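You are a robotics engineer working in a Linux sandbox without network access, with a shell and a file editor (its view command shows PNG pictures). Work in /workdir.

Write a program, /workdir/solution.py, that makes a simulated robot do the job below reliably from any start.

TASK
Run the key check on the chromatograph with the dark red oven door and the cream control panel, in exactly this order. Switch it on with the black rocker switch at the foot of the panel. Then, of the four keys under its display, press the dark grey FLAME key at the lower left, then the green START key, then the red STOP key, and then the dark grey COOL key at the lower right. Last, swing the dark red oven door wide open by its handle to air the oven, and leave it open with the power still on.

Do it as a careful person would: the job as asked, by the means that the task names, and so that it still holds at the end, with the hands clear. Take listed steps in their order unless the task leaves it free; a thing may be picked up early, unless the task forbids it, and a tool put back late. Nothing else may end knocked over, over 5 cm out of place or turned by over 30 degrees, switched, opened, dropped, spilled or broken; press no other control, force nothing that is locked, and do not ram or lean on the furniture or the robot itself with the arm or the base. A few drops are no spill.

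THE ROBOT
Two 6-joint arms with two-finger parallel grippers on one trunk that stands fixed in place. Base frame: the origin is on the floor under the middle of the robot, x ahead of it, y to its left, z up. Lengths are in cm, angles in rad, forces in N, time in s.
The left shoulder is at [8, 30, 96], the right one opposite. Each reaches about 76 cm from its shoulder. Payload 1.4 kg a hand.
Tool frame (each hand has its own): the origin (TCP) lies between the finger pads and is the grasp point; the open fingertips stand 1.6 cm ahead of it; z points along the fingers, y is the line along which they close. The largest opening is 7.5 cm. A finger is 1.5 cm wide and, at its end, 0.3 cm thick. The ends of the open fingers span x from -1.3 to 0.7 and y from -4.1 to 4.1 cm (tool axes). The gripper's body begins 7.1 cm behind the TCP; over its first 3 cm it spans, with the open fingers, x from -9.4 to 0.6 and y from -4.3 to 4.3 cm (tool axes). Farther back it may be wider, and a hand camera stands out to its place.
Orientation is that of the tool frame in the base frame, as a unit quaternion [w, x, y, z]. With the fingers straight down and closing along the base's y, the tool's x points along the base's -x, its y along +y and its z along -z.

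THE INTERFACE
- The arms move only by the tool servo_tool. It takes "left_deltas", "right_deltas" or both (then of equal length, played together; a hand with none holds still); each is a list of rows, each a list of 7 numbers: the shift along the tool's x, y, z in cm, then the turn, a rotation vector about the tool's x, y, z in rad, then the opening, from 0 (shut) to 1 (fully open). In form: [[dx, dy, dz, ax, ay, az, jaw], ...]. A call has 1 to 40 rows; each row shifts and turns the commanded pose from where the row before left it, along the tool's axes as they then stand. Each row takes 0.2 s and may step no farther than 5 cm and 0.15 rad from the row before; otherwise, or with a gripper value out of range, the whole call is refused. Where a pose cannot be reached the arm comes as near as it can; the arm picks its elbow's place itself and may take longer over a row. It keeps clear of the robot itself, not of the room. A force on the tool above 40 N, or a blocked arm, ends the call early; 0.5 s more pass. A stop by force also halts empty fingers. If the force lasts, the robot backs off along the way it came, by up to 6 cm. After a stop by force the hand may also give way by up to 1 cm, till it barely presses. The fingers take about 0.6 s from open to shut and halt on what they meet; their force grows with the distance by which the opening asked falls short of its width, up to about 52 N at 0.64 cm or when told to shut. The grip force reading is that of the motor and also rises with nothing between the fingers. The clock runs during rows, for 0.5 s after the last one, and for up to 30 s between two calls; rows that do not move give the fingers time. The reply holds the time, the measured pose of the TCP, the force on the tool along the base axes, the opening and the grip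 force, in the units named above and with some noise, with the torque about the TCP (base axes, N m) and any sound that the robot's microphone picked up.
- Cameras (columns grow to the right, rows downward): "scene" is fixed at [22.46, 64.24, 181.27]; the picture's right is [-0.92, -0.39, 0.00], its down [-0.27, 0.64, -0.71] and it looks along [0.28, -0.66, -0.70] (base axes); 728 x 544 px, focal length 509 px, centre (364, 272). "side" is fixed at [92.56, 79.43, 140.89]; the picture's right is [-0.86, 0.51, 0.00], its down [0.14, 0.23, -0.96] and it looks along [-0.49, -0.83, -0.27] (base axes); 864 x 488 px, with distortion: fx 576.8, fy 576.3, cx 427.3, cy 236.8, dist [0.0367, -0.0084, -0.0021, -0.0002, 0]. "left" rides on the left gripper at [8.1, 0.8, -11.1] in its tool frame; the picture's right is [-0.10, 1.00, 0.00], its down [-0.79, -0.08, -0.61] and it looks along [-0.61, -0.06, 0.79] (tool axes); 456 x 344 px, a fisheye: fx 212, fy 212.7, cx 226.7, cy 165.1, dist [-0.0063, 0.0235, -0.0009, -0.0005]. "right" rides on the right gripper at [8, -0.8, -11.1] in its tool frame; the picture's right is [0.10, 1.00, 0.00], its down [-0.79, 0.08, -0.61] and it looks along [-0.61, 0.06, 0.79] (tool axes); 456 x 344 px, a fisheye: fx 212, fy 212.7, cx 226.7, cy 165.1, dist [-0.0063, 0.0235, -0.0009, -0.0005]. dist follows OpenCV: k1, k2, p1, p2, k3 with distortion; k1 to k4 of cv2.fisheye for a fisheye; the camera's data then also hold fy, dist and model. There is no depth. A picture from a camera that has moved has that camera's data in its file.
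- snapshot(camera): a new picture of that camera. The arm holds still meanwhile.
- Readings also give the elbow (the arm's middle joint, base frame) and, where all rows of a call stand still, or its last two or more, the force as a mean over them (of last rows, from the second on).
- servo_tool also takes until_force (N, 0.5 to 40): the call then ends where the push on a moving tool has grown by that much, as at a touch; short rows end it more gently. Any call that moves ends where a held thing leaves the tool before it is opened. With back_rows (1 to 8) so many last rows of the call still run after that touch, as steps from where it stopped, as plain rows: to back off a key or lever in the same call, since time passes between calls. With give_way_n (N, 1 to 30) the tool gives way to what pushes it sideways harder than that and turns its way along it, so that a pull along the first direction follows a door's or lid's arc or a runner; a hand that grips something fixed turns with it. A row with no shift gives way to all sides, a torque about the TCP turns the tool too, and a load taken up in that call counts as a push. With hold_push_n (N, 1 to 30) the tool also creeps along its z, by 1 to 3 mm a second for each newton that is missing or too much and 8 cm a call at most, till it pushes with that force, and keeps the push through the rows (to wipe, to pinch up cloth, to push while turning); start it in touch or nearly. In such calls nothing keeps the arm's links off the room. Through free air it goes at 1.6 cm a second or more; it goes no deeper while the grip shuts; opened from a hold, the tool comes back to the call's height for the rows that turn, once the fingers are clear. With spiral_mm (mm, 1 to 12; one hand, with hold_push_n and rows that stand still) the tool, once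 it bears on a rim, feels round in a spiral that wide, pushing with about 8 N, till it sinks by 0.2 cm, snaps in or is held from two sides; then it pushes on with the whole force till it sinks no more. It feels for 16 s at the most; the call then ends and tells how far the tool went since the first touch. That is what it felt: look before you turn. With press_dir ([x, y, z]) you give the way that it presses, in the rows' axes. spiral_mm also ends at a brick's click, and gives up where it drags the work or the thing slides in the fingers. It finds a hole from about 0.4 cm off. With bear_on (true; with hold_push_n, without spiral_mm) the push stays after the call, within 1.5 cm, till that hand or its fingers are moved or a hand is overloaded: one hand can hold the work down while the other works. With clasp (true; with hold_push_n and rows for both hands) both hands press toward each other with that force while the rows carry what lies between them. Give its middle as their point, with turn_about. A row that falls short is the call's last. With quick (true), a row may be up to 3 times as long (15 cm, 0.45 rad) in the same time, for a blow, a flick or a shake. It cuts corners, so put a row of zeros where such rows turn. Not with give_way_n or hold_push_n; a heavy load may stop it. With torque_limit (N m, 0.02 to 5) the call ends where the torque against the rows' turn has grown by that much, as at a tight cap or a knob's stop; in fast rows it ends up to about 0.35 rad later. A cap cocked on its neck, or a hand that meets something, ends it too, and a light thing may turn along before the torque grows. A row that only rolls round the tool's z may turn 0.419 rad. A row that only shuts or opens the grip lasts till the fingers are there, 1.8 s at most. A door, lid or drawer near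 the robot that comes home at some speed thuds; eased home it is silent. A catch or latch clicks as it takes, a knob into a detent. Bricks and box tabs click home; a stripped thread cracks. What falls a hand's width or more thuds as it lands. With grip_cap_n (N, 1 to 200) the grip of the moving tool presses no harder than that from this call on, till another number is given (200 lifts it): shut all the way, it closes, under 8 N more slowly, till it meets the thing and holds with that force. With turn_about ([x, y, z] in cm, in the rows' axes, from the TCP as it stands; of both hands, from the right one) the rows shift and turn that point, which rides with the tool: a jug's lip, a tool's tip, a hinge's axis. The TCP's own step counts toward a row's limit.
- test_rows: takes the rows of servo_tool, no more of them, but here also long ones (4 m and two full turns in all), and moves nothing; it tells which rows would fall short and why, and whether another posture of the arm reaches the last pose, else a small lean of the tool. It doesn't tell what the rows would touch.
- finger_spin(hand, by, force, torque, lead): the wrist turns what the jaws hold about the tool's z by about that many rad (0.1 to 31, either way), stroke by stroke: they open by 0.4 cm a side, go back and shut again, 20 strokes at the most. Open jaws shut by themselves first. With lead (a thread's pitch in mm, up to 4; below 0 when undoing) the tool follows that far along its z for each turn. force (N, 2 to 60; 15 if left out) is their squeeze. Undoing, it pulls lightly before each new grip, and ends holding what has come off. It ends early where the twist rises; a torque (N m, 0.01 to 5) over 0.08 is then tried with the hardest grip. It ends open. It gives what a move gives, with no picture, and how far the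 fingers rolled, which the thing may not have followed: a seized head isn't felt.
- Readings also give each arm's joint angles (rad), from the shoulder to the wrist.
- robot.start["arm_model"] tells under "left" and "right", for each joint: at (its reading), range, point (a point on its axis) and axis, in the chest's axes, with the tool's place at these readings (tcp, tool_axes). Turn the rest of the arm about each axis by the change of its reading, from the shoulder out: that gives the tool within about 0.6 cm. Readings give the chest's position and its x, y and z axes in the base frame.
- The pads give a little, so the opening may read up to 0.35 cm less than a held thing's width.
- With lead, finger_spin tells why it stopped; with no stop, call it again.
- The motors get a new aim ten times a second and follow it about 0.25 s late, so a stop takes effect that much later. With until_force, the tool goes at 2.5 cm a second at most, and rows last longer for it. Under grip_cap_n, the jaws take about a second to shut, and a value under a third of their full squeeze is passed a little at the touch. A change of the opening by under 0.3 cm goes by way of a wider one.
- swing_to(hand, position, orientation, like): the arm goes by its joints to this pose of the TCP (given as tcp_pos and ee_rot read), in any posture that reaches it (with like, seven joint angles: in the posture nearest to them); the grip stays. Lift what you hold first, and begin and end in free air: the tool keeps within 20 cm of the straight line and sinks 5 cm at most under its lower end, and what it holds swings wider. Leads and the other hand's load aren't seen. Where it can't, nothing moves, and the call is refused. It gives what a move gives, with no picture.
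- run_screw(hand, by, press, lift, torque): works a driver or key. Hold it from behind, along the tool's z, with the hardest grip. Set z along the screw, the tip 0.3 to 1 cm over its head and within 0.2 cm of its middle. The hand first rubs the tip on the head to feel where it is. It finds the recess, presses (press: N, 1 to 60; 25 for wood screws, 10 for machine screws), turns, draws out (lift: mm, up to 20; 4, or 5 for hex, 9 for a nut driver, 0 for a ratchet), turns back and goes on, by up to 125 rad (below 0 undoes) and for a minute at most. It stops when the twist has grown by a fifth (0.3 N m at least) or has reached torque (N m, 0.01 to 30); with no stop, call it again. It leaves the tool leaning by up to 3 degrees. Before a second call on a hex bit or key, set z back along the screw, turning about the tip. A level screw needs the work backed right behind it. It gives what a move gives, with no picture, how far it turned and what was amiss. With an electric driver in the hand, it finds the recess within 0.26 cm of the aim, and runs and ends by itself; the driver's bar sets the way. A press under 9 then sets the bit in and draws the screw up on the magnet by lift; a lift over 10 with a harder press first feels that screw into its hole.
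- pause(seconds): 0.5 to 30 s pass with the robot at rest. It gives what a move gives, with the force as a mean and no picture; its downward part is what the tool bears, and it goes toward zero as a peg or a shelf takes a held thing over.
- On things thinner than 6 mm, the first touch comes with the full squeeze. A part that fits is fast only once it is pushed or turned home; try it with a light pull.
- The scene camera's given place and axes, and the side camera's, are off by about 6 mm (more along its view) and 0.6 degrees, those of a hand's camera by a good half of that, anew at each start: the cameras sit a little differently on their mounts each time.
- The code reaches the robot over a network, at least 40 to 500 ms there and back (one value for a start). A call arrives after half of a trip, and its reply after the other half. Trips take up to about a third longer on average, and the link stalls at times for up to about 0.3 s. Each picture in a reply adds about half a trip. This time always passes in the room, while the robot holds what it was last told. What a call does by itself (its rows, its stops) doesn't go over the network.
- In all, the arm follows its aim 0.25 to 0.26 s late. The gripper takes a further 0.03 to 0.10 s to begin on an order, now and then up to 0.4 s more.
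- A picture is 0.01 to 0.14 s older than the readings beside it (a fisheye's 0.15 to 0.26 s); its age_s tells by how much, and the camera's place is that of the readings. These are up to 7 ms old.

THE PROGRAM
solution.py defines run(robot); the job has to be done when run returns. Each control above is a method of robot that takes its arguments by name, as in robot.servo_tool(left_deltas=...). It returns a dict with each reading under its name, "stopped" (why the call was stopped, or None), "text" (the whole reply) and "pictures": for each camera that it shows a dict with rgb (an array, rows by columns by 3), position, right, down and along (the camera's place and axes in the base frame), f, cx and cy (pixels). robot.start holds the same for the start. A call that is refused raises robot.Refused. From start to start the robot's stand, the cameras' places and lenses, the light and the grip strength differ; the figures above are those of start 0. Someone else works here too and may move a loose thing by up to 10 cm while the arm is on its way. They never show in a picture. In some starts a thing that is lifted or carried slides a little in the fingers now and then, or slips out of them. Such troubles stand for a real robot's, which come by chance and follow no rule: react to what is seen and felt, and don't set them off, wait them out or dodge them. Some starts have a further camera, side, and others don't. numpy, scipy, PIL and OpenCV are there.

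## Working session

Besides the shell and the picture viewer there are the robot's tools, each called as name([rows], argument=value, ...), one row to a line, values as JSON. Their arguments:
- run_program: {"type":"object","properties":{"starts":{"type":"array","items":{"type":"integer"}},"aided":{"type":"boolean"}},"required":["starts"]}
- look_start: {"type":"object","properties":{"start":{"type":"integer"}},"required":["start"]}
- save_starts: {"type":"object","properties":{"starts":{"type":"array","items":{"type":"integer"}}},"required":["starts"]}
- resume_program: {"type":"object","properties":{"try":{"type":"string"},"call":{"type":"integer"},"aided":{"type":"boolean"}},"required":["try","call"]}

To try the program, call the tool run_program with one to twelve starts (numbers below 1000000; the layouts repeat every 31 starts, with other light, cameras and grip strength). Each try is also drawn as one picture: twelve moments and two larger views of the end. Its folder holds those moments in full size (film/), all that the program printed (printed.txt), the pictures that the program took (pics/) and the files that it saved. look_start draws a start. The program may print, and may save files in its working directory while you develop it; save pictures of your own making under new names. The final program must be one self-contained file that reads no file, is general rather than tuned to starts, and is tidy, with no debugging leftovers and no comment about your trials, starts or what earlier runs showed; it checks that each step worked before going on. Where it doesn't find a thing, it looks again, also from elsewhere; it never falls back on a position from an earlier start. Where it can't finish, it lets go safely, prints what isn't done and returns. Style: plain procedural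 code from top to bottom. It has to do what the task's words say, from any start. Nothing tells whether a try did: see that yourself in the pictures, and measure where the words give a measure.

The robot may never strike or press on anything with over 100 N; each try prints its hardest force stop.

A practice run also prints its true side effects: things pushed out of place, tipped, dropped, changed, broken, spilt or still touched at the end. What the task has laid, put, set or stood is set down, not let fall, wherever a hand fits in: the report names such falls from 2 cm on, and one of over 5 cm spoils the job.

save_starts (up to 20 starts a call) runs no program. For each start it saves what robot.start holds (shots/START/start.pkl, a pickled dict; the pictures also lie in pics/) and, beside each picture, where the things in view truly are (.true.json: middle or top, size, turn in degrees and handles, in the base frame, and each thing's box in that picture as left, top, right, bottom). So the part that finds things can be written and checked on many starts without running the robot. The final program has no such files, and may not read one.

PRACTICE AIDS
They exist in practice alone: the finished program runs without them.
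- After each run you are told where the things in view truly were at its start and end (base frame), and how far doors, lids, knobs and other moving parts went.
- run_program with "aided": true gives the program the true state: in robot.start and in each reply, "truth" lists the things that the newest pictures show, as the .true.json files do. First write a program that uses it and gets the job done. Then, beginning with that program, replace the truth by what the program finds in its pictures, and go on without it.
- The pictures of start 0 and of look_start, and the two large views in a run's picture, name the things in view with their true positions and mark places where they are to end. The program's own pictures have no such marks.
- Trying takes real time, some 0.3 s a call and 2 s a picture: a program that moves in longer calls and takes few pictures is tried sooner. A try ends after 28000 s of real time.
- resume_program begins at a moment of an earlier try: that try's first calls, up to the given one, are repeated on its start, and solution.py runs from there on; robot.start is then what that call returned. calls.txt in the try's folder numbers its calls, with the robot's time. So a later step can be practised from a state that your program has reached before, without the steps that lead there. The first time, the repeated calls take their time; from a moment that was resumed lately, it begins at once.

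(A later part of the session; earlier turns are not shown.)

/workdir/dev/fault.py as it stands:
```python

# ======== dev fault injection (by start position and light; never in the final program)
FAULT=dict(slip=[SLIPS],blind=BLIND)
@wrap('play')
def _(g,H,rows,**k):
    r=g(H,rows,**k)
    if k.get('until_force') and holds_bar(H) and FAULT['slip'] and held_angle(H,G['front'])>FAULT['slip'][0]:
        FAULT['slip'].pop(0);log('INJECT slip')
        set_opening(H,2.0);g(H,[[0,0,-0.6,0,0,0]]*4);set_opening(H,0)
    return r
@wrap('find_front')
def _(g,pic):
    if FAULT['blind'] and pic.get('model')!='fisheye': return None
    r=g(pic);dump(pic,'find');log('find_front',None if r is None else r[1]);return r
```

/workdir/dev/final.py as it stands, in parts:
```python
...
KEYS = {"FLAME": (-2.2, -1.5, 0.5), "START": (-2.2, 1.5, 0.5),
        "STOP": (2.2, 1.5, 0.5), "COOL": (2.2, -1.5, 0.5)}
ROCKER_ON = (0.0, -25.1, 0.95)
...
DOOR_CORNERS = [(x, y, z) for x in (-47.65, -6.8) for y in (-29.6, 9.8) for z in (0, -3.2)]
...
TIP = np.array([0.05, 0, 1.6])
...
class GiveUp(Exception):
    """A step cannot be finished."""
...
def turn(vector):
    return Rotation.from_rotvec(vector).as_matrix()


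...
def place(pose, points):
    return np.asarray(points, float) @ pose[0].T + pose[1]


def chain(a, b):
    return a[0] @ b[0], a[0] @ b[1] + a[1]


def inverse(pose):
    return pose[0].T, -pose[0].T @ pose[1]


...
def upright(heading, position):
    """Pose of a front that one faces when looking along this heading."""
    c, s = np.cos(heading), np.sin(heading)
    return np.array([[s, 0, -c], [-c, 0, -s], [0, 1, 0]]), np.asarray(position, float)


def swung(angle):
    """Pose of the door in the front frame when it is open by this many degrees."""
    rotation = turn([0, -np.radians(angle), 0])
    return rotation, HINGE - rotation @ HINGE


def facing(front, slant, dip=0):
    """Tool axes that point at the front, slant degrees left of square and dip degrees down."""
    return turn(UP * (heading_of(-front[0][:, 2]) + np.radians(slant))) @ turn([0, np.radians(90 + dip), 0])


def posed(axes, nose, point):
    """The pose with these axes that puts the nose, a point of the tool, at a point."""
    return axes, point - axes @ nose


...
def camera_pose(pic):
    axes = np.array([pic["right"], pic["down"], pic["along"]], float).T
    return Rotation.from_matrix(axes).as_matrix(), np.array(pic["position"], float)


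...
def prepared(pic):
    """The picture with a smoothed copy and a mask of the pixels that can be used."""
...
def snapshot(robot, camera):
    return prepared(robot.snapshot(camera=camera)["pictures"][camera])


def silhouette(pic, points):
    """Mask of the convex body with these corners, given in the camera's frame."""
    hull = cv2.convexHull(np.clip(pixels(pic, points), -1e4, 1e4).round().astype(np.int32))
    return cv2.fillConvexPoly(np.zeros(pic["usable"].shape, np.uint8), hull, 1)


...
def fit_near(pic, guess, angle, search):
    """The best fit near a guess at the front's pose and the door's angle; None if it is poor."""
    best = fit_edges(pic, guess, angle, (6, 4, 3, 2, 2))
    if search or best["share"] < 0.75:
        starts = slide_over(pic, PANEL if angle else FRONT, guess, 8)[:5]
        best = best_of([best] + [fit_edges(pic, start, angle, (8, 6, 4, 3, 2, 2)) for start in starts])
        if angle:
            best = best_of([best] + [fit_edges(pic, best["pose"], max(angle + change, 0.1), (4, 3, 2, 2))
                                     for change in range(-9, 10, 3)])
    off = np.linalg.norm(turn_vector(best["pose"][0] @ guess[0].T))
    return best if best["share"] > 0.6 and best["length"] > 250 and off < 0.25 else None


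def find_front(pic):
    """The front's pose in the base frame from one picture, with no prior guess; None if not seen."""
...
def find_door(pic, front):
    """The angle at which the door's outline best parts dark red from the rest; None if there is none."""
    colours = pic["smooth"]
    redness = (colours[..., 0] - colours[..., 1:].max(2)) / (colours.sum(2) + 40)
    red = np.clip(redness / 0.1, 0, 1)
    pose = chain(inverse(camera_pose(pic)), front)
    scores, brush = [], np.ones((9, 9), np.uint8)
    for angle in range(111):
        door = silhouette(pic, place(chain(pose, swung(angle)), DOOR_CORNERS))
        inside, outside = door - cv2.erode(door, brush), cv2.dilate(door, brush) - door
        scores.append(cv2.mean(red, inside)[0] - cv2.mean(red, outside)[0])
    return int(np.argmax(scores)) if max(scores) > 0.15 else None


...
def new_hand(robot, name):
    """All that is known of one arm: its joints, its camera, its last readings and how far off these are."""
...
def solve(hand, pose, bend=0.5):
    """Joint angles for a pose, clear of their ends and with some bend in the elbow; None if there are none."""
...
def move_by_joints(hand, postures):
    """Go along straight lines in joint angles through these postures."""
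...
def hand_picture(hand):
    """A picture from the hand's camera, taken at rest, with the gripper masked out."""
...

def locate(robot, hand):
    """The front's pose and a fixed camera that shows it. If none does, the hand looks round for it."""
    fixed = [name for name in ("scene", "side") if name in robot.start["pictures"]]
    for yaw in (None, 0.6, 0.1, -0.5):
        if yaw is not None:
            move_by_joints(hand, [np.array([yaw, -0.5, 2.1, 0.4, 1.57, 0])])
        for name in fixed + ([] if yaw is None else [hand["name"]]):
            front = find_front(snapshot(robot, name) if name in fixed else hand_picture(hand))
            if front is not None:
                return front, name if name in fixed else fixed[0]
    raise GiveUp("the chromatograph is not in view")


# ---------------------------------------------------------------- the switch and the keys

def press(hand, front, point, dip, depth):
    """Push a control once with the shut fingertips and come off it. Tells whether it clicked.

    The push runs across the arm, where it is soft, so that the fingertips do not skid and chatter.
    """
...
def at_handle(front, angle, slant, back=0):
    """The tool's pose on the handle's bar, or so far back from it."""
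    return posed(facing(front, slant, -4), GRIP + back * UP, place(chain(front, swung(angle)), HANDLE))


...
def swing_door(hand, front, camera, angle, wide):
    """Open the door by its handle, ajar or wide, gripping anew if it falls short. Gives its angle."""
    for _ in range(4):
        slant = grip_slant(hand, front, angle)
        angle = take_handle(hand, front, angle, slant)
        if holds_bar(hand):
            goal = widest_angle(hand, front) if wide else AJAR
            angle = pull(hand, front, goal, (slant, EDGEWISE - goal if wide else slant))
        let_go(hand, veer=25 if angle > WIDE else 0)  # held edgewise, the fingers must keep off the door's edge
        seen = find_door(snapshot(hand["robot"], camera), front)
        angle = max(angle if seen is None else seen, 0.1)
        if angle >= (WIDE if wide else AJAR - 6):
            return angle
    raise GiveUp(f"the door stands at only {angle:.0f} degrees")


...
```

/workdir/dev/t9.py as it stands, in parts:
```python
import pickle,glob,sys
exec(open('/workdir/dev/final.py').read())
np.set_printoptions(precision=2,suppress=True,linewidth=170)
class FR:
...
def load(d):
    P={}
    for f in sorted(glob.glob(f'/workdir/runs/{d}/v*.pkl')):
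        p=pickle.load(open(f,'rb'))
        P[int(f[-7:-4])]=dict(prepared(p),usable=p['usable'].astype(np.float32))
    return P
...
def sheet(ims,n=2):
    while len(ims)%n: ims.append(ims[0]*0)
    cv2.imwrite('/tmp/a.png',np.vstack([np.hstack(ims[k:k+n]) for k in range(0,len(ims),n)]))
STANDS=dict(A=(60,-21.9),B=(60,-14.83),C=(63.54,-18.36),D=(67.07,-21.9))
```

```bash
cd /workdir; for s in 3 7 24; do echo == $s; head -3 runs/018_start$s/log.txt | cut -c1-150; tac runs/018_start$s/log.txt | sed '/^lit/{x;s/^/x/;/^x\{'$([ $s = 24 ] && echo 2 || echo 1)'\}/q;x}' | tac | cut -c1-260; done
```

```text
== 3
find_front [ 58.69 -22.73 123.61]
front [ 58.69 -22.73 123.61] scene
17 r look [  1.48 -11.27  11.65] v1 fit 0.98 1462 a=0.0 F [ 2.  2. -1.] w 0.00 el 1.83  
x
153 r look [ -7.39 -18.39  11.94] v22 fit 0.95 1574 a=0.0 F [ 3.  2. -1.] w 2.81 el 1.86  powe=20
158 r look [ -7.63 -18.86   7.65] v23 fit 0.96 1419 a=0.0 F [4. 0. 1.] w 2.81 el 1.82  powe=20
162 r look [ -8.57 -18.54   4.48] v24 fit 0.95 1376 a=0.0 F [5. 1. 2.] w 2.81 el 1.73  powe=20
166 r play [ -9.9  -18.32   1.52]  F [5. 0. 1.] w 2.81 el 1.62  powe=20
168 r play [-10.07 -18.34   1.55] ang -0.1 F [5. 1. 3.] w 0.88 el 1.62  powe=20
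173 r play [-11.   -18.59   8.75] ang 10.8 F [7. 0. 1.] w 0.88 el 1.61  powe=20 oven=10.2
INJECT slip
175 r play [-11.07 -18.57   8.85]  F [ 3. -0.  1.] w 1.98 el 1.61  powe=20 oven=10.2
179 r play [-10.68 -19.51  11.26]  F [-3. -1. -1.] w 0.00 el 1.66  powe=20 oven=10.8
182 r play STOP [ -8.11 -19.96  17.81]  F [-5. -1. -1.] w 0.00 el 1.79  powe=20 oven=10.8 right hand out of reach, approached as far as the arm can: row 9 (row 9: the arm would mee
182 r back [ -8.11 -19.96  17.81]  F [-5. -1. -1.] w 0.00 el 1.79  powe=20 oven=10.8 right hand out of reach, approached as far as the arm can: row 9 (row 9: the arm would mee
door seen 1
186 r look [ -6.14 -18.89  12.79] v26 fit 0.94 1357 a=10.9 F [-3. -2.  1.] w 2.81 el 1.92  powe=20 oven=10.8
190 r look [ -8.48 -17.72  13.65] v27 fit 0.93 1509 a=11.0 F [ 4.  1. -0.] w 2.81 el 1.80  powe=20 oven=10.8
196 r look [-10.04 -18.64  12.28] v28 fit 0.93 1464 a=11.0 F [ 5. -0.  1.] w 2.81 el 1.72  powe=20 oven=10.8
199 r play [-11.52 -18.3    8.94]  F [5. 0. 1.] w 2.81 el 1.62  powe=20 oven=10.8
201 r play [-11.36 -18.34   8.76] ang 10.9 F [4. 0. 2.] w 0.88 el 1.62  powe=20 oven=10.8
206 r play [-12.97 -18.63  14.41] ang 19.7 F [ 8. -1. -0.] w 0.88 el 1.49  powe=20 oven=19
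207 r play [-13.19 -18.66  14.98] ang 20.7 F [ 7. -1. -1.] w 0.88 el 1.47  powe=20 oven=19.9
210 r play [-13.89 -18.47  15.55]  F [ 5. -0.  0.] w 1.78 el 1.46  powe=20 oven=20.8
212 r play STOP [-13.39 -19.28  18.29]  F [-4. -1. -1.] w 1.78 el 1.50  powe=20 oven=22.2 right hand out of reach, approached as far as the arm can: row 5 (row 5: the arm would mee
212 r back [-13.39 -19.28  18.29]  F [-4. -1. -1.] w 1.78 el 1.50  powe=20 oven=22.2 right hand out of reach, approached as far as the arm can: row 5 (row 5: the arm would mee
door seen 4
216 r look [ -6.44 -19.54  14.74] v30 fit 0.78 1122 a=12.8 F [-4. -1.  0.] w 2.78 el 1.93  powe=20 oven=22.2
221 r look [ -8.77 -17.83  14.92] v31 fit 0.75 1244 a=11.0 F [ 5.  0. -0.] w 2.78 el 1.81  powe=20 oven=22.2
226 r look [-10.   -18.64  12.44] v32 fit 0.77 1202 a=12.2 F [4. 2. 1.] w 2.78 el 1.75  powe=20 oven=19.5
229 r play [ -9.45 -18.54   8.62]  F [10.  1.  1.] w 2.83 el 1.69  powe=20 oven=13.2
231 r play [-10.92 -18.55   9.07]  F [4. 1. 0.] w 0.00 el 1.68  powe=20 oven=4.9
234 r back [ -7.51 -19.8   18.42]  F [-5. -1. -0.] w 0.00 el 1.89  powe=20 oven=4.9
door seen None
237 r play STOP [ -7.23 -19.31  19.16]  F [ 2. -0. -1.] w 2.81 el 1.88  powe=20 oven=4.9 right hand out of reach, approached as far as the arm can: row 3 (row 3: the arm would mee
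240 r play STOP [ -4.44 -19.29  26.46]  F [ 2.  1. -2.] w 2.81 el 1.91  powe=20 oven=4.9 right hand out of reach, approached as far as the arm can: row 10 (row 10: joint 4 at its 
240 r back [ -4.44 -19.29  26.46]  F [ 2.  1. -2.] w 2.81 el 1.91  powe=20 oven=4.9 right hand out of reach, approached as far as the arm can: row 10 (row 10: joint 4 at its 
== 7
find_front [ 59.13 -13.51 127.01]
front [ 59.13 -13.51 127.01] scene
13 r look [-0.02 -8.34 12.83] v1 fit 0.97 1612 a=0.0 F [ 5. -2. -2.] w 0.00 el 1.40  
x
124 r look [ -5.86 -19.08  11.41] v22 fit 0.96 1458 a=0.0 F [ 5.  2. -2.] w 2.80 el 1.67  powe=20
128 r look [ -7.47 -18.69   7.83] v23 fit 0.95 1446 a=0.0 F [ 5. -0.  1.] w 2.80 el 1.56  powe=20
132 r look [ -8.71 -18.49   4.4 ] v24 fit 0.96 1398 a=0.0 F [3. 1. 2.] w 2.80 el 1.46  powe=20
135 r play [ -9.74 -18.47   1.64]  F [8. 0. 2.] w 2.80 el 1.37  powe=20
136 r play [ -9.98 -18.46   1.7 ] ang 0.1 F [6. 0. 2.] w 0.88 el 1.36  powe=20
141 r play [-10.76 -18.48   8.4 ] ang 10.2 F [10.  1. -1.] w 0.88 el 1.27  powe=20 oven=9.4
INJECT slip
144 r play [-10.69 -18.46   8.27]  F [ 1. -0. -0.] w 1.98 el 1.27  powe=20 oven=9.4
147 r play [-10.74 -19.33  11.24]  F [-4. -0. -2.] w 0.00 el 1.32  powe=20 oven=10.3
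149 r play STOP [ -9.65 -20.06  14.65]  F [-7. -2.  1.] w 0.00 el 1.39  powe=20 oven=10.3 right hand out of reach, approached as far as the arm can: row 5 (row 5: the arm would mee
149 r back [ -9.65 -20.06  14.65]  F [-7. -2.  1.] w 0.00 el 1.39  powe=20 oven=10.3 right hand out of reach, approached as far as the arm can: row 5 (row 5: the arm would mee
door seen 24
150 r play STOP [ -9.65 -20.07  14.65]  F [-6. -0.  0.] w 0.00 el 1.39  powe=20 oven=10.3 right hand out of reach, approached as far as the arm can: row 1 (row 1: the arm would mee
151 r play STOP [ -9.65 -20.07  14.65]  F [-6. -2. -0.] w 0.00 el 1.39  powe=20 oven=10.3 right hand out of reach, approached as far as the arm can: row 1 (row 1: the arm would mee
151 r back [ -9.65 -20.07  14.65]  F [-6. -2. -0.] w 0.00 el 1.39  powe=20 oven=10.3 right hand out of reach, approached as far as the arm can: row 1 (row 1: the arm would mee
== 24
find_front [ 65.4  -23.78 122.67]
front [ 65.4  -23.78 122.67] scene
15 r look [  2.71 -10.86  12.03] v1 fit 0.96 1305 a=0.0 F [ 3.  0. -1.] w 0.00 el 1.64  
xx
146 r look [ -4.75 -19.23  11.83] v24 fit 0.98 1290 a=0.0 F [ 2.  2. -1.] w 2.81 el 1.64  powe=20
150 r look [ -7.6  -19.06   7.77] v25 fit 0.95 1308 a=0.0 F [ 5. -0.  2.] w 2.81 el 1.39  powe=20
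154 r look [ -8.7  -18.65   4.41] v26 fit 0.93 1210 a=0.0 F [6. 0. 2.] w 2.81 el 1.23  powe=20
157 r play [ -9.93 -18.5    1.63]  F [10.  2.  4.] w 2.81 el 1.05  powe=20
159 r play [-10.   -18.45   1.59] ang -0.0 F [8. 1. 3.] w 0.86 el 1.05  powe=20
164 r play [-10.92 -18.29   8.34] ang 10.2 F [-2.  0. -2.] w 0.86 el 1.10  powe=20 oven=9.6
INJECT slip
166 r play [-11.24 -18.42   8.99]  F [-1.  0. -1.] w 1.98 el 1.10  powe=20 oven=9.6
169 r play [-10.65 -19.96  11.24]  F [-3. -2. -2.] w 0.00 el 1.21  powe=20 oven=10.1
172 r back [ -6.95 -20.53  20.44]  F [-7. -2. -1.] w 0.00 el 1.53  powe=20 oven=10.1
door seen None
175 r look [ -7.82 -18.9   20.85] v28 fit 0.96 1476 a=10.2 F [ 3. -0.  1.] w 2.81 el 1.49  powe=20 oven=10.1
180 r look [ -8.59 -18.1   14.63] v29 fit 0.92 1409 a=10.3 F [4. 0. 0.] w 2.81 el 1.40  powe=20 oven=10.1
184 r look [ -9.73 -18.38  11.27] v30 fit 0.92 1379 a=10.5 F [6. 2. 1.] w 2.81 el 1.28  powe=20 oven=10.1
189 r look [ -9.82 -18.62  11.41] v31 fit 0.92 1395 a=10.5 F [6. 1. 1.] w 2.81 el 1.29  powe=20 oven=10.1
192 r play [-11.09 -18.35   8.38]  F [8. 2. 1.] w 2.81 el 1.13  powe=20 oven=10.1
194 r play [-11.15 -18.32   8.35] ang 10.2 F [5. 1. 2.] w 0.86 el 1.12  powe=20 oven=10.1
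198 r play [-12.83 -18.06  14.07] ang 19.2 F [ 3.  0. -1.] w 0.86 el 0.99  powe=20 oven=18.4
200 r play [-13.28 -18.02  15.18] ang 21.0 F [10.  1.  0.] w 0.86 el 0.94  powe=20 oven=20.2
202 r play [-13.66 -17.98  15.59]  F [9. 1. 0.] w 1.76 el 0.94  powe=20 oven=20.4
205 r back [-10.76 -20.5   25.22]  F [-7. -2.  0.] w 1.76 el 1.27  powe=20 oven=21.9
door seen None
215 l look [ -7.98 -16.84  24.75] v33 fit 0.93 1471 a=22.1 F [-0.  3.  1.] w 2.81 el 2.10  powe=20 oven=21.9
219 l look [-11.03 -19.02  21.62] v34 fit 0.90 1403 a=22.2 F [2. 1. 3.] w 2.81 el 1.95  powe=20 oven=21.9
224 l look [-12.65 -17.95  18.56] v35 fit 0.91 1526 a=22.2 F [2. 1. 5.] w 2.81 el 1.77  powe=20 oven=21.9
228 l look [-12.74 -18.61  18.67] v36 fit 0.92 1505 a=22.2 F [ 2. -0.  5.] w 2.81 el 1.78  powe=20 oven=21.9
231 l play [-13.9  -18.35  15.97]  F [ 4. -1.  7.] w 2.81 el 1.61  powe=20 oven=21.9
233 l play [-13.78 -18.4   15.87] ang 22.2 F [ 1. -1.  5.] w 0.86 el 1.61  powe=20 oven=22
widest 92.0
238 l play [-17.5  -18.49  21.94] ang 32.9 F [-1.  0. -5.] w 0.86 el 1.86  powe=20 oven=32.6
243 l play [-22.69 -18.81  27.69] ang 44.6 F [-1. -1. -3.] w 0.86 el 1.98  powe=20 oven=44.1
INJECT slip
245 l play [-23.26 -18.95  27.97]  F [-1. -1. -3.] w 1.98 el 1.98  powe=20 oven=44.4
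248 l play [-23.01 -19.57  30.57]  F [-2. -2. -4.] w 0.00 el 2.09  powe=20 oven=44.9
251 l back [-20.03 -20.02  39.97]  F [-3. -3. -6.] w 0.00 el 2.50  powe=20 oven=44.9
door seen None
255 l look [-24.6  -17.78  40.06] v38 fit 0.91 1248 a=45.2 F [4. 0. 1.] w 2.81 el 2.12  powe=20 oven=44.9
259 l look [-23.76 -18.54  34.3 ] v39 fit 0.79 1095 a=45.2 F [2. 2. 2.] w 2.81 el 2.00  powe=20 oven=44.9
264 l look [-23.01 -18.56  30.79] v40 fit 0.76 1044 a=45.1 F [1. 0. 2.] w 2.81 el 1.90  powe=20 oven=44.9
266 l play [-22.7  -18.41  27.93]  F [3. 0. 4.] w 2.81 el 1.80  powe=20 oven=44.9
268 l play [-22.55 -18.44  27.94] ang 45.1 F [2. 0. 4.] w 0.86 el 1.80  powe=20 oven=44.9
widest 92.5
273 l play [-28.07 -18.84  32.02] ang 55.3 F [ 6. -0.  3.] w 0.86 el 1.76  powe=20 oven=54.5
278 l play [-35.4  -19.35  35.54] ang 67.3 F [ 6. -2.  3.] w 0.86 el 1.60  powe=20 oven=66.6
INJECT slip
280 l play [-35.99 -19.21  35.54]  F [ 5. -1.  2.] w 1.98 el 1.60  powe=20 oven=66.7
284 l play [-36.63 -19.68  37.78]  F [-5. -1. -1.] w 0.00 el 1.65  powe=20 oven=67.8
287 l back [-36.27 -20.11  47.75]  F [-4. -1. -3.] w 0.00 el 1.90  powe=20 oven=67.8
door seen 72
290 l look [-40.04 -16.71  46.78] v42 fit 0.88 920 a=68.3 F [ 6.  1. -2.] w 2.81 el 1.37  powe=20 oven=67.8
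295 l look [-37.79 -20.22  41.75] v43 fit 0.98 1063 a=68.4 F [-5. -2. -0.] w 2.81 el 1.49  powe=20 oven=67.8
299 l look [-36.22 -18.44  38.48] v44 fit 0.80 887 a=68.2 F [1. 0. 2.] w 2.81 el 1.47  powe=20 oven=67.8
304 l look [-36.36 -18.15  38.25] v45 fit 0.76 852 a=68.1 F [ 4. -0.  3.] w 2.81 el 1.46  powe=20 oven=67.8
309 l look [-36.45 -18.    38.35] v46 fit 0.76 854 a=68.1 F [5. 1. 3.] w 2.81 el 1.46  powe=20 oven=67.8
313 l look [-36.45 -18.67  38.3 ] v47 fit 0.76 842 a=68.1 F [5. 1. 2.] w 2.81 el 1.46  powe=20 oven=67.8
316 l play [-35.98 -18.43  35.38]  F [5. 0. 3.] w 2.81 el 1.39  powe=20 oven=67.8
318 l play [-35.92 -18.47  35.42] ang 68.2 F [4. 0. 5.] w 0.86 el 1.39  powe=20 oven=68.1
widest 92.5
323 l play [-43.07 -19.    36.87] ang 78.9 F [ 8. -1.  5.] w 0.86 el 1.12  powe=20 oven=78.8
328 l play [-51.65 -18.66  36.92] ang 91.5 F [14. -1.  6.] w 0.86 el 0.47  powe=20 oven=90.8
330 l play [-52.17 -21.38  36.87] ang 92.2 F [ 2. -1.  1.] w 0.86 el 0.29  powe=20 oven=90.6
332 l play [-52.68 -20.63  36.87]  F [-2. -2. -0.] w 1.80 el 0.25  powe=20 oven=91.1
335 l back [-55.48 -20.49  46.34]  F [-14.  -2.  -4.] w 1.76 el 0.58  powe=20 oven=92.9
door seen 96
338 l back [-53.65 -21.14  56.09]  F [-9. -2. -0.] w 1.76 el 1.06  powe=20 oven=92.9
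343 r display [-1.28  6.77  8.09] v49 fit 0.91 905 a=75.1 F [ 6. -3.  2.] w 0.00 el 1.12  powe=20 oven=92.9
lit 0.41 like 0.52
```

View /workdir/runs/018_start3/film.png

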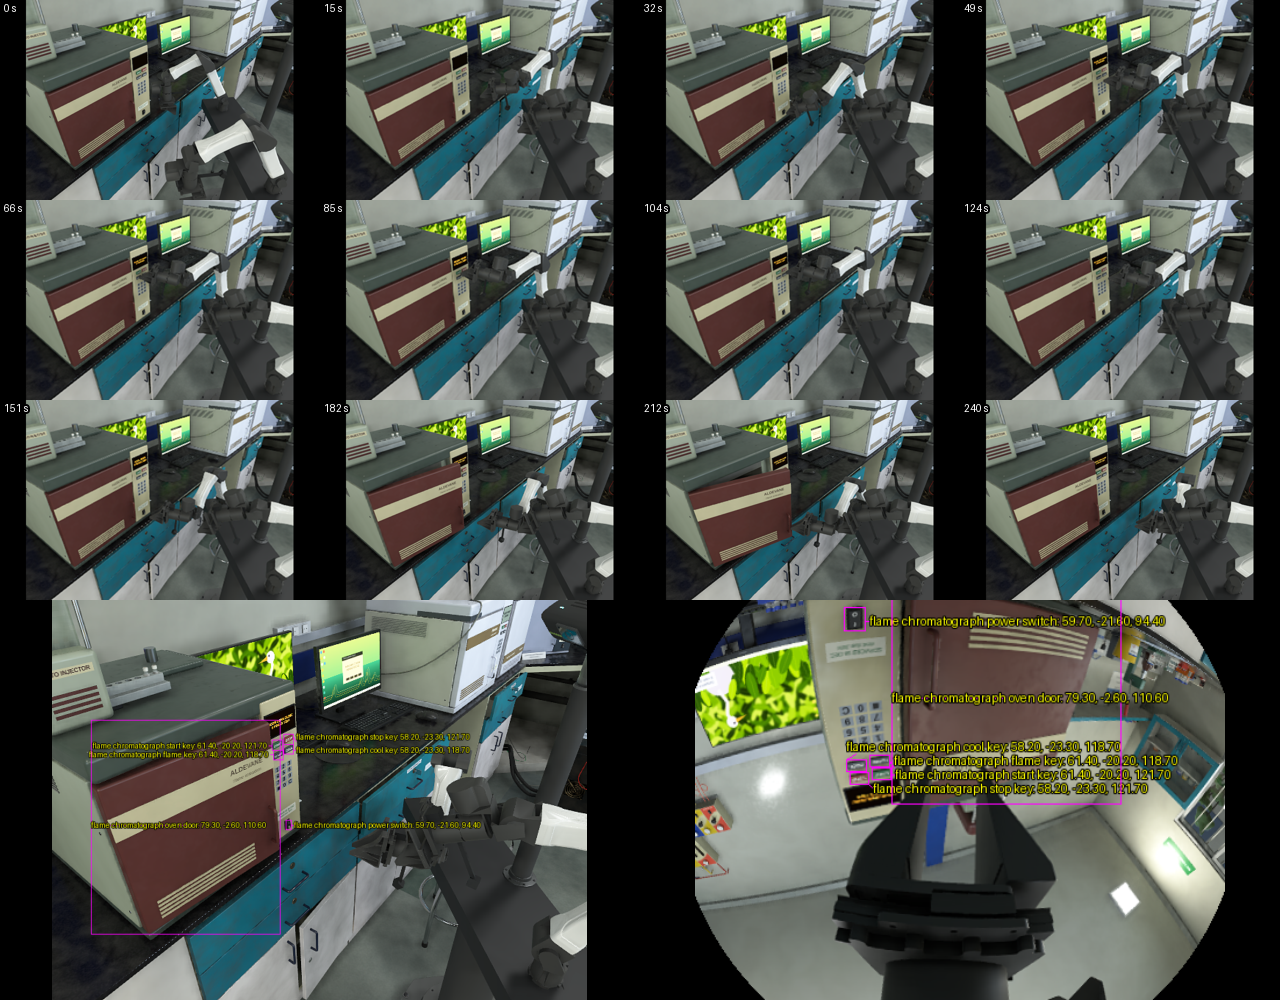

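```bash
cd /workdir/dev; cat > t21.py <<'E'
from t9 import *
def curve(pic,front):
    colours = pic["smooth"]
    redness = (colours[..., 0] - colours[..., 1:].max(2)) / (colours.sum(2) + 40)
    red = np.clip(redness / 0.1, 0, 1)
    pose = chain(inverse(camera_pose(pic)), front)
    scores, brush = [], np.ones((9, 9), np.uint8)
    for angle in range(111):
        door = silhouette(pic, place(chain(pose, swung(angle)), DOOR_CORNERS))
        inside, outside = door - cv2.erode(door, brush), cv2.dilate(door, brush) - door
        scores.append(cv2.mean(red, inside)[0] - cv2.mean(red, outside)[0])
    return np.array(scores)
ims=[]
for d in sorted(sum([glob.glob('/workdir/runs/'+a+'_*') for a in sys.argv[1:]],[])):
    for f in sorted(glob.glob(d+'/v*.pkl')):
        p=pickle.load(open(f,'rb'))
        if p['tag']!='door': continue
        p=prepared(p);s=curve(p,p['front']);b=s.argmax();far=np.abs(np.arange(111)-b)>10
        print(d[-11:],b,'best %.2f'%s[b],'rival %.2f at %d'%(s[far].max(),np.arange(111)[far][s[far].argmax()]))
        if b>60:
            im=p['rgb'][...,::-1].copy();m=silhouette(p,place(chain(chain(inverse(camera_pose(p)),p['front']),swung(b)),DOOR_CORNERS))
            cv2.drawContours(im,cv2.findContours(m,0,1)[0],-1,(0,255,0),1);ims.append(cv2.resize(im,(400,300),interpolation=cv2.INTER_AREA))
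sheet(ims[:12],3)
E
python3 t21.py 015 016
```

```text
/015_start0 20 best 0.61 rival 0.30 at 9
/015_start0 95 best 0.46 rival 0.17 at 84
/015_start1 20 best 0.55 rival 0.16 at 31
/015_start1 94 best 0.33 rival 0.06 at 105
/015_start2 19 best 0.58 rival 0.22 at 31
/015_start2 88 best 0.48 rival 0.19 at 33
/015_start8 19 best 0.59 rival 0.29 at 3
/015_start8 90 best 0.44 rival 0.09 at 79
016_start18 20 best 0.60 rival 0.23 at 31
016_start18 93 best 0.40 rival 0.08 at 23
/016_start2 19 best 0.59 rival 0.22 at 33
/016_start2 91 best 0.50 rival 0.15 at 102
016_start22 19 best 0.53 rival 0.31 at 8
016_start22 90 best 0.43 rival 0.07 at 102
016_start23 20 best 0.56 rival 0.27 at 3
016_start23 91 best 0.36 rival 0.08 at 80
/016_start3 21 best 0.68 rival 0.14 at 32
/016_start5 19 best 0.60 rival 0.34 at 4
/016_start5 92 best 0.51 rival 0.19 at 79
```

View /tmp/a.png

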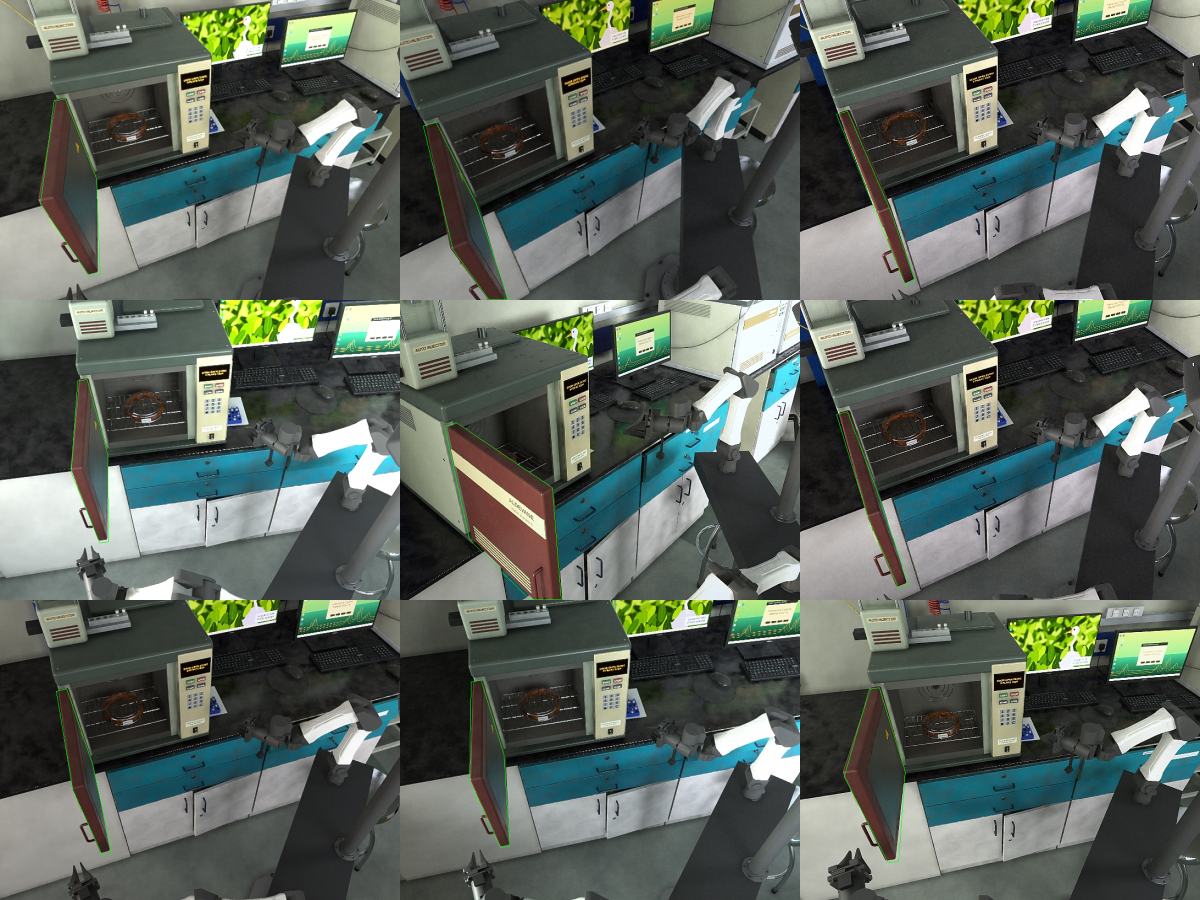

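```bash
cd /workdir; python3 - <<'E'
s=open('dev/final.py').read()
def rep(a,b):
    global s
    assert s.count(a)==1,(a,s.count(a))
    s=s.replace(a,b)
a=s.index("def locate");b=s.index("# ---------------------------------------------------------------- the switch")
s=s[:a]+'''def locate(robot, hand):
    """The front's pose and the fixed camera that shows it.

    If none does, the hand moves about to clear their view and looks itself; the camera is then None.
    """
    fixed = [name for name in ("scene", "side") if name in robot.start["pictures"]]
    for yaw in (None, 0.6, 0.1, -0.5):
        if yaw is not None:
            move_by_joints(hand, [np.array([yaw, -0.5, 2.1, 0.4, 1.57, 0])])
        for camera in fixed if yaw is None else [*fixed, None]:
            front = find_front(snapshot(robot, camera) if camera else hand_picture(hand))
            if front is not None:
                if yaw is not None:
                    move_by_joints(hand, [hand["at"]])
                return front, camera
    raise GiveUp("the chromatograph is not in view")


'''+s[b:]
rep('''seen = find_door(snapshot(hand["robot"], camera), front)''','''seen = find_door(snapshot(hand["robot"], camera), front) if camera else None''')
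rep("if max(scores) > 0.15 else None","if max(scores) > 0.25 else None")
rep("for change in range(-9, 10, 3)","for change in range(-15, 16, 3)")
open('dev/final.py','w').write(s)
E
cd dev; cat > t22.py <<'E'
from t9 import *
rng=np.random.default_rng(0)
HH={h:new_hand(FR(3),h) for h in('left','right')}
for k,(x,y) in STANDS.items():
    F=upright(np.radians(-45),(x,y,120.2));d=facing(F,-25)[:,2]
    P={'standoff':('right',posed(facing(F,22,10),TIP,place(F,(0,-14,12)))),
       'display':('right',posed(facing(F,25,-10),TIP,place(F,(0,6,7.5)))),
       'aside':('right',posed(facing(F,35),TIP,place(F,(9,-12,14)))),
       'h0back':('right',at_handle(F,0,22,11)),'h0':('right',at_handle(F,0,22)),'h21':('right',at_handle(F,21,22)),'h21back':('right',at_handle(F,21,22,5)),
       'l back':('left',at_handle(F,24,18,11)),'l45':('left',at_handle(F,45,16))}
    for n,p,dip in(('rock',ROCKER_ON,15),('START',KEYS['START'],-10),('COOL',KEYS['COOL'],-10)):
        for t in(-5,2): P[n+str(t)]=('right',posed(facing(F,20,dip),TIP,place(F,p)+t*d))
    out=[]
    for n,(h,(R,p)) in P.items():
        H=dict(HH[h]);lim=H['limits'];H['limits']=lim+[[-.5,.5]]*2+[[0,0]]*4 if 0 else lim+[-.5,.5];m=[]
        for i in range(25):
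            v=rng.normal(size=3)*[1,1,.5];v*=np.radians(6)/np.linalg.norm(v)
            q=solve(H,(turn(v)@R,p+rng.normal(size=3)*.6),0.1)
            m.append(np.zeros(6)-1 if q is None else np.minimum(q-lim[:,0],lim[:,1]-q))
        m=np.min(m,0);out.append('%s %.2f(j%d)'%(n,m.min(),m.argmin()))
    print(k,'; '.join(out))
E
python3 t22.py; cd ..; cat dev/final.py dev/dbg.py > solution.py; sed 's/SLIPS/8,40,65/; s/BLIND/True/' dev/fault.py >> solution.py
```

```text
A standoff 0.38(j4); display 0.49(j4); aside 0.45(j2); h0back 0.13(j3); h0 0.40(j3); h21 0.28(j3); h21back 0.11(j3); l back 0.14(j3); l45 0.31(j3); rock-5 0.51(j4); rock2 0.69(j4); START-5 0.46(j4); START2 0.61(j4); COOL-5 0.49(j4); COOL2 0.62(j3)
B standoff 0.29(j4); display 0.44(j4); aside 0.44(j4); h0back 0.20(j3); h0 0.43(j4); h21 0.20(j4); h21back 0.10(j4); l back 0.14(j3); l45 0.22(j3); rock-5 0.39(j4); rock2 0.59(j4); START-5 0.38(j4); START2 0.50(j4); COOL-5 0.35(j4); COOL2 0.48(j4)
C standoff 0.37(j4); display 0.51(j4); aside 0.57(j3); h0back 0.29(j3); h0 0.54(j3); h21 0.26(j4); h21back 0.20(j4); l back 0.18(j3); l45 0.30(j3); rock-5 0.52(j4); rock2 0.63(j4); START-5 0.50(j4); START2 0.58(j4); COOL-5 0.45(j4); COOL2 0.63(j4)
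D standoff 0.51(j4); display 0.63(j4); aside 0.63(j3); h0back 0.37(j3); h0 0.60(j4); h21 0.34(j4); h21back 0.27(j4); l back 0.28(j3); l45 0.36(j3); rock-5 0.60(j4); rock2 0.72(j4); START-5 0.52(j4); START2 0.71(j4); COOL-5 0.53(j4); COOL2 0.75(j4)
```

run_program(starts=[3,7], aided=true)

```text
start 3: the program ran to its end; ended at 375 s after 183 calls; force stops 2, the hardest at 40 N; side effects: none; picture: runs/019_start3/film.png
truly, at the start (base frame, cm): flame chromatograph power switch middle [59.7, -21.6, 94.2], turned to -0.0 degrees (shut 0.0, open 20.0); flame chromatograph flame key middle [61.4, -20.2, 118.7], slid to -0.0 (shut 0.0, open 0.2); flame chromatograph start key middle [61.4, -20.2, 121.7], slid to -0.0 (shut 0.0, open 0.2); flame chromatograph stop key middle [58.2, -23.3, 121.7], slid to -0.0 (shut 0.0, open 0.2); flame chromatograph cool key middle [58.2, -23.3, 118.7], slid to -0.0 (shut 0.0, open 0.2); flame chromatograph oven door middle [80.6, -3.8, 110.6], turned to 0.0 degrees (shut 0.0, open 105.0); autosampler vial middle [59.9, -41.4, 89.7], turned -135.0 degrees; autosampler vial middle [59.7, -44.5, 89.7], turned -135.0 degrees; vial rack middle [62.9, -43.1, 88.5], turned -138.0 degrees; autosampler vial middle [64.5, -43.2, 89.7], turned -135.0 degrees; autosampler vial middle [62.7, -47.8, 89.7], turned -135.0 degrees; autosampler vial middle [64.3, -46.3, 89.7], turned -135.0 degrees; bench paper middle [64.8, -47.6, 87.5], its own corners [[62.6, -36.1, 87.5], [53.7, -44.2, 87.6], [67.1, -59.0, 87.5], [76.0, -51.0, 87.5]], 100% lying open; autosampler vial middle [67.6, -43.4, 89.7], turned -135.0 degrees; spares upper drawer middle [72.8, -31.9, 73.4], slid to 0.0 (shut 0.0, open 36.0)
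truly, at the end (base frame, cm): flame chromatograph power switch middle [59.7, -21.6, 94.4], turned to 20.0 degrees (shut 0.0, open 20.0); flame chromatograph flame key middle [61.4, -20.2, 118.7], slid to -0.0 (shut 0.0, open 0.2); flame chromatograph start key middle [61.4, -20.2, 121.7], slid to -0.0 (shut 0.0, open 0.2); flame chromatograph stop key middle [58.2, -23.3, 121.7], slid to -0.0 (shut 0.0, open 0.2); flame chromatograph cool key middle [58.2, -23.3, 118.7], slid to -0.0 (shut 0.0, open 0.2); flame chromatograph oven door middle [80.5, 27.2, 110.6], turned to 98.4 degrees (shut 0.0, open 105.0); autosampler vial middle [63.2, -38.5, 89.7], turned -135.0 degrees; autosampler vial middle [59.9, -41.4, 89.7], turned -135.0 degrees; autosampler vial middle [59.7, -44.5, 89.7], turned -135.0 degrees; vial rack middle [62.9, -43.1, 88.5], turned -138.0 degrees; autosampler vial middle [64.5, -43.2, 89.7], turned -135.0 degrees; autosampler vial middle [67.6, -43.4, 89.7], turned -135.0 degrees; autosampler vial middle [64.3, -46.3, 89.7], turned -135.0 degrees; autosampler vial middle [62.7, -47.8, 89.7], turned -135.0 degrees; bench paper middle [64.8, -47.6, 87.5], its own corners [[62.6, -36.1, 87.5], [53.7, -44.2, 87.6], [67.1, -59.0, 87.5], [76.0, -51.0, 87.5]], 100% lying open
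truly, parts that move: flame chromatograph power switch turns from 0 (shut) to 20 (open) degrees: -0 at the start, -0 to 20 on the way, 20 at the end; flame chromatograph flame key slides from 0 (shut) to 2 (open) mm: -0 at the start, -0 to 2 on the way, -0 at the end; flame chromatograph start key slides from 0 (shut) to 2 (open) mm: -0 at the start, -0 to 2 on the way, -0 at the end; flame chromatograph stop key slides from 0 (shut) to 2 (open) mm: -0 at the start, -0 to 2 on the way, -0 at the end; flame chromatograph cool key slides from 0 (shut) to 2 (open) mm: -0 at the start, -0 to 2 on the way, -0 at the end; flame chromatograph oven door turns from 0 (shut) to 105 (open) degrees: 0 at the start, 0 to 98.4 on the way, 98.4 at the end; spares upper drawer slides from 0 (shut) to 360 (open) mm: 0 at the start, 0 to 0 on the way, 0 at the end; spares lower drawer slides from 0 (shut) to 360 (open) mm: 0 at the start, 0 to 0 on the way, 0 at the end
Key check done: the power is on and the oven door stands open at about 99 degrees.
{'looks': 42, 'fail': 0, 'share': 0.82, 'clicks': [1, 1, 1, 1, 1], 'ups': [4, 3, 3, 3, 3, 3, 3, 3, 3, 2], 'doors': ['w100.0', 'w100.0', 'w100.0'], 'stops': 2, 'disp': ['0.00', '0.45', '0.50', '0.93', '0.48', '0.49']}

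start 7: the program ran to its end; ended at 271 s after 160 calls; force stops 0; side effects: none; picture: runs/019_start7/film.png
truly, at the start (base frame, cm): flame chromatograph power switch middle [59.7, -14.6, 94.2], turned to -0.0 degrees (shut 0.0, open 20.0); flame chromatograph flame key middle [61.4, -13.1, 118.7], slid to -0.0 (shut 0.0, open 0.2); flame chromatograph start key middle [61.4, -13.1, 121.7], slid to -0.0 (shut 0.0, open 0.2); flame chromatograph stop key middle [58.2, -16.2, 121.7], slid to -0.0 (shut 0.0, open 0.2); flame chromatograph cool key middle [58.2, -16.2, 118.7], slid to -0.0 (shut 0.0, open 0.2); flame chromatograph oven door middle [80.6, 3.3, 110.6], turned to 0.0 degrees (shut 0.0, open 105.0); autosampler vial middle [59.9, -34.3, 89.7], turned -135.0 degrees; vial rack middle [62.9, -36.1, 88.5], turned -138.0 degrees; autosampler vial middle [64.3, -39.2, 89.7], turned -135.0 degrees; bench paper middle [64.8, -40.5, 87.5], its own corners [[62.6, -29.1, 87.5], [53.7, -37.1, 87.6], [67.1, -52.0, 87.5], [76.0, -43.9, 87.5]], 100% lying open; mouse mat middle [35.1, -72.6, 87.6], turned -135.0 degrees
truly, at the end (base frame, cm): flame chromatograph power switch middle [59.7, -14.6, 94.4], turned to 20.0 degrees (shut 0.0, open 20.0); flame chromatograph flame key middle [61.4, -13.1, 118.7], slid to -0.0 (shut 0.0, open 0.2); flame chromatograph start key middle [61.4, -13.1, 121.7], slid to -0.0 (shut 0.0, open 0.2); flame chromatograph stop key middle [58.2, -16.2, 121.7], slid to -0.0 (shut 0.0, open 0.2); flame chromatograph cool key middle [58.2, -16.2, 118.7], slid to -0.0 (shut 0.0, open 0.2); flame chromatograph oven door middle [74.5, 25.5, 110.6], turned to 68.4 degrees (shut 0.0, open 105.0); autosampler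 vial middle [59.9, -34.3, 89.7], turned -135.0 degrees; autosampler vial middle [63.2, -31.4, 89.7], turned -135.0 degrees; autosampler vial middle [59.7, -37.5, 89.7], turned -135.0 degrees
truly, parts that move: flame chromatograph power switch turns from 0 (shut) to 20 (open) degrees: -0 at the start, -0 to 20 on the way, 20 at the end; flame chromatograph flame key slides from 0 (shut) to 2 (open) mm: -0 at the start, -0 to 2 on the way, -0 at the end; flame chromatograph start key slides from 0 (shut) to 2 (open) mm: -0 at the start, -0 to 2 on the way, -0 at the end; flame chromatograph stop key slides from 0 (shut) to 2 (open) mm: -0 at the start, -0 to 2 on the way, -0 at the end; flame chromatograph cool key slides from 0 (shut) to 2 (open) mm: -0 at the start, -0 to 2 on the way, -0 at the end; flame chromatograph oven door turns from 0 (shut) to 105 (open) degrees: 0 at the start, 0 to 68.4 on the way, 68.4 at the end; spares upper drawer slides from 0 (shut) to 360 (open) mm: 0 at the start, 0 to 0 on the way, 0 at the end; spares lower drawer slides from 0 (shut) to 360 (open) mm: 0 at the start, 0 to 0 on the way, 0 at the end
Stopped: the handle is out of the left arm's reach. Not done: swing the oven door wide open, check that the power is still on.
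{'looks': 36, 'fail': 0, 'share': 0.85, 'clicks': [1, 1, 1, 1, 1], 'ups': [3, 3, 3, 3, 3, 2, 3, 3, 3], 'doors': ['w97.0', 'w96.5'], 'stops': 3, 'disp': ['0.00', '0.58', '0.59', '0.97', '0.53']}
```

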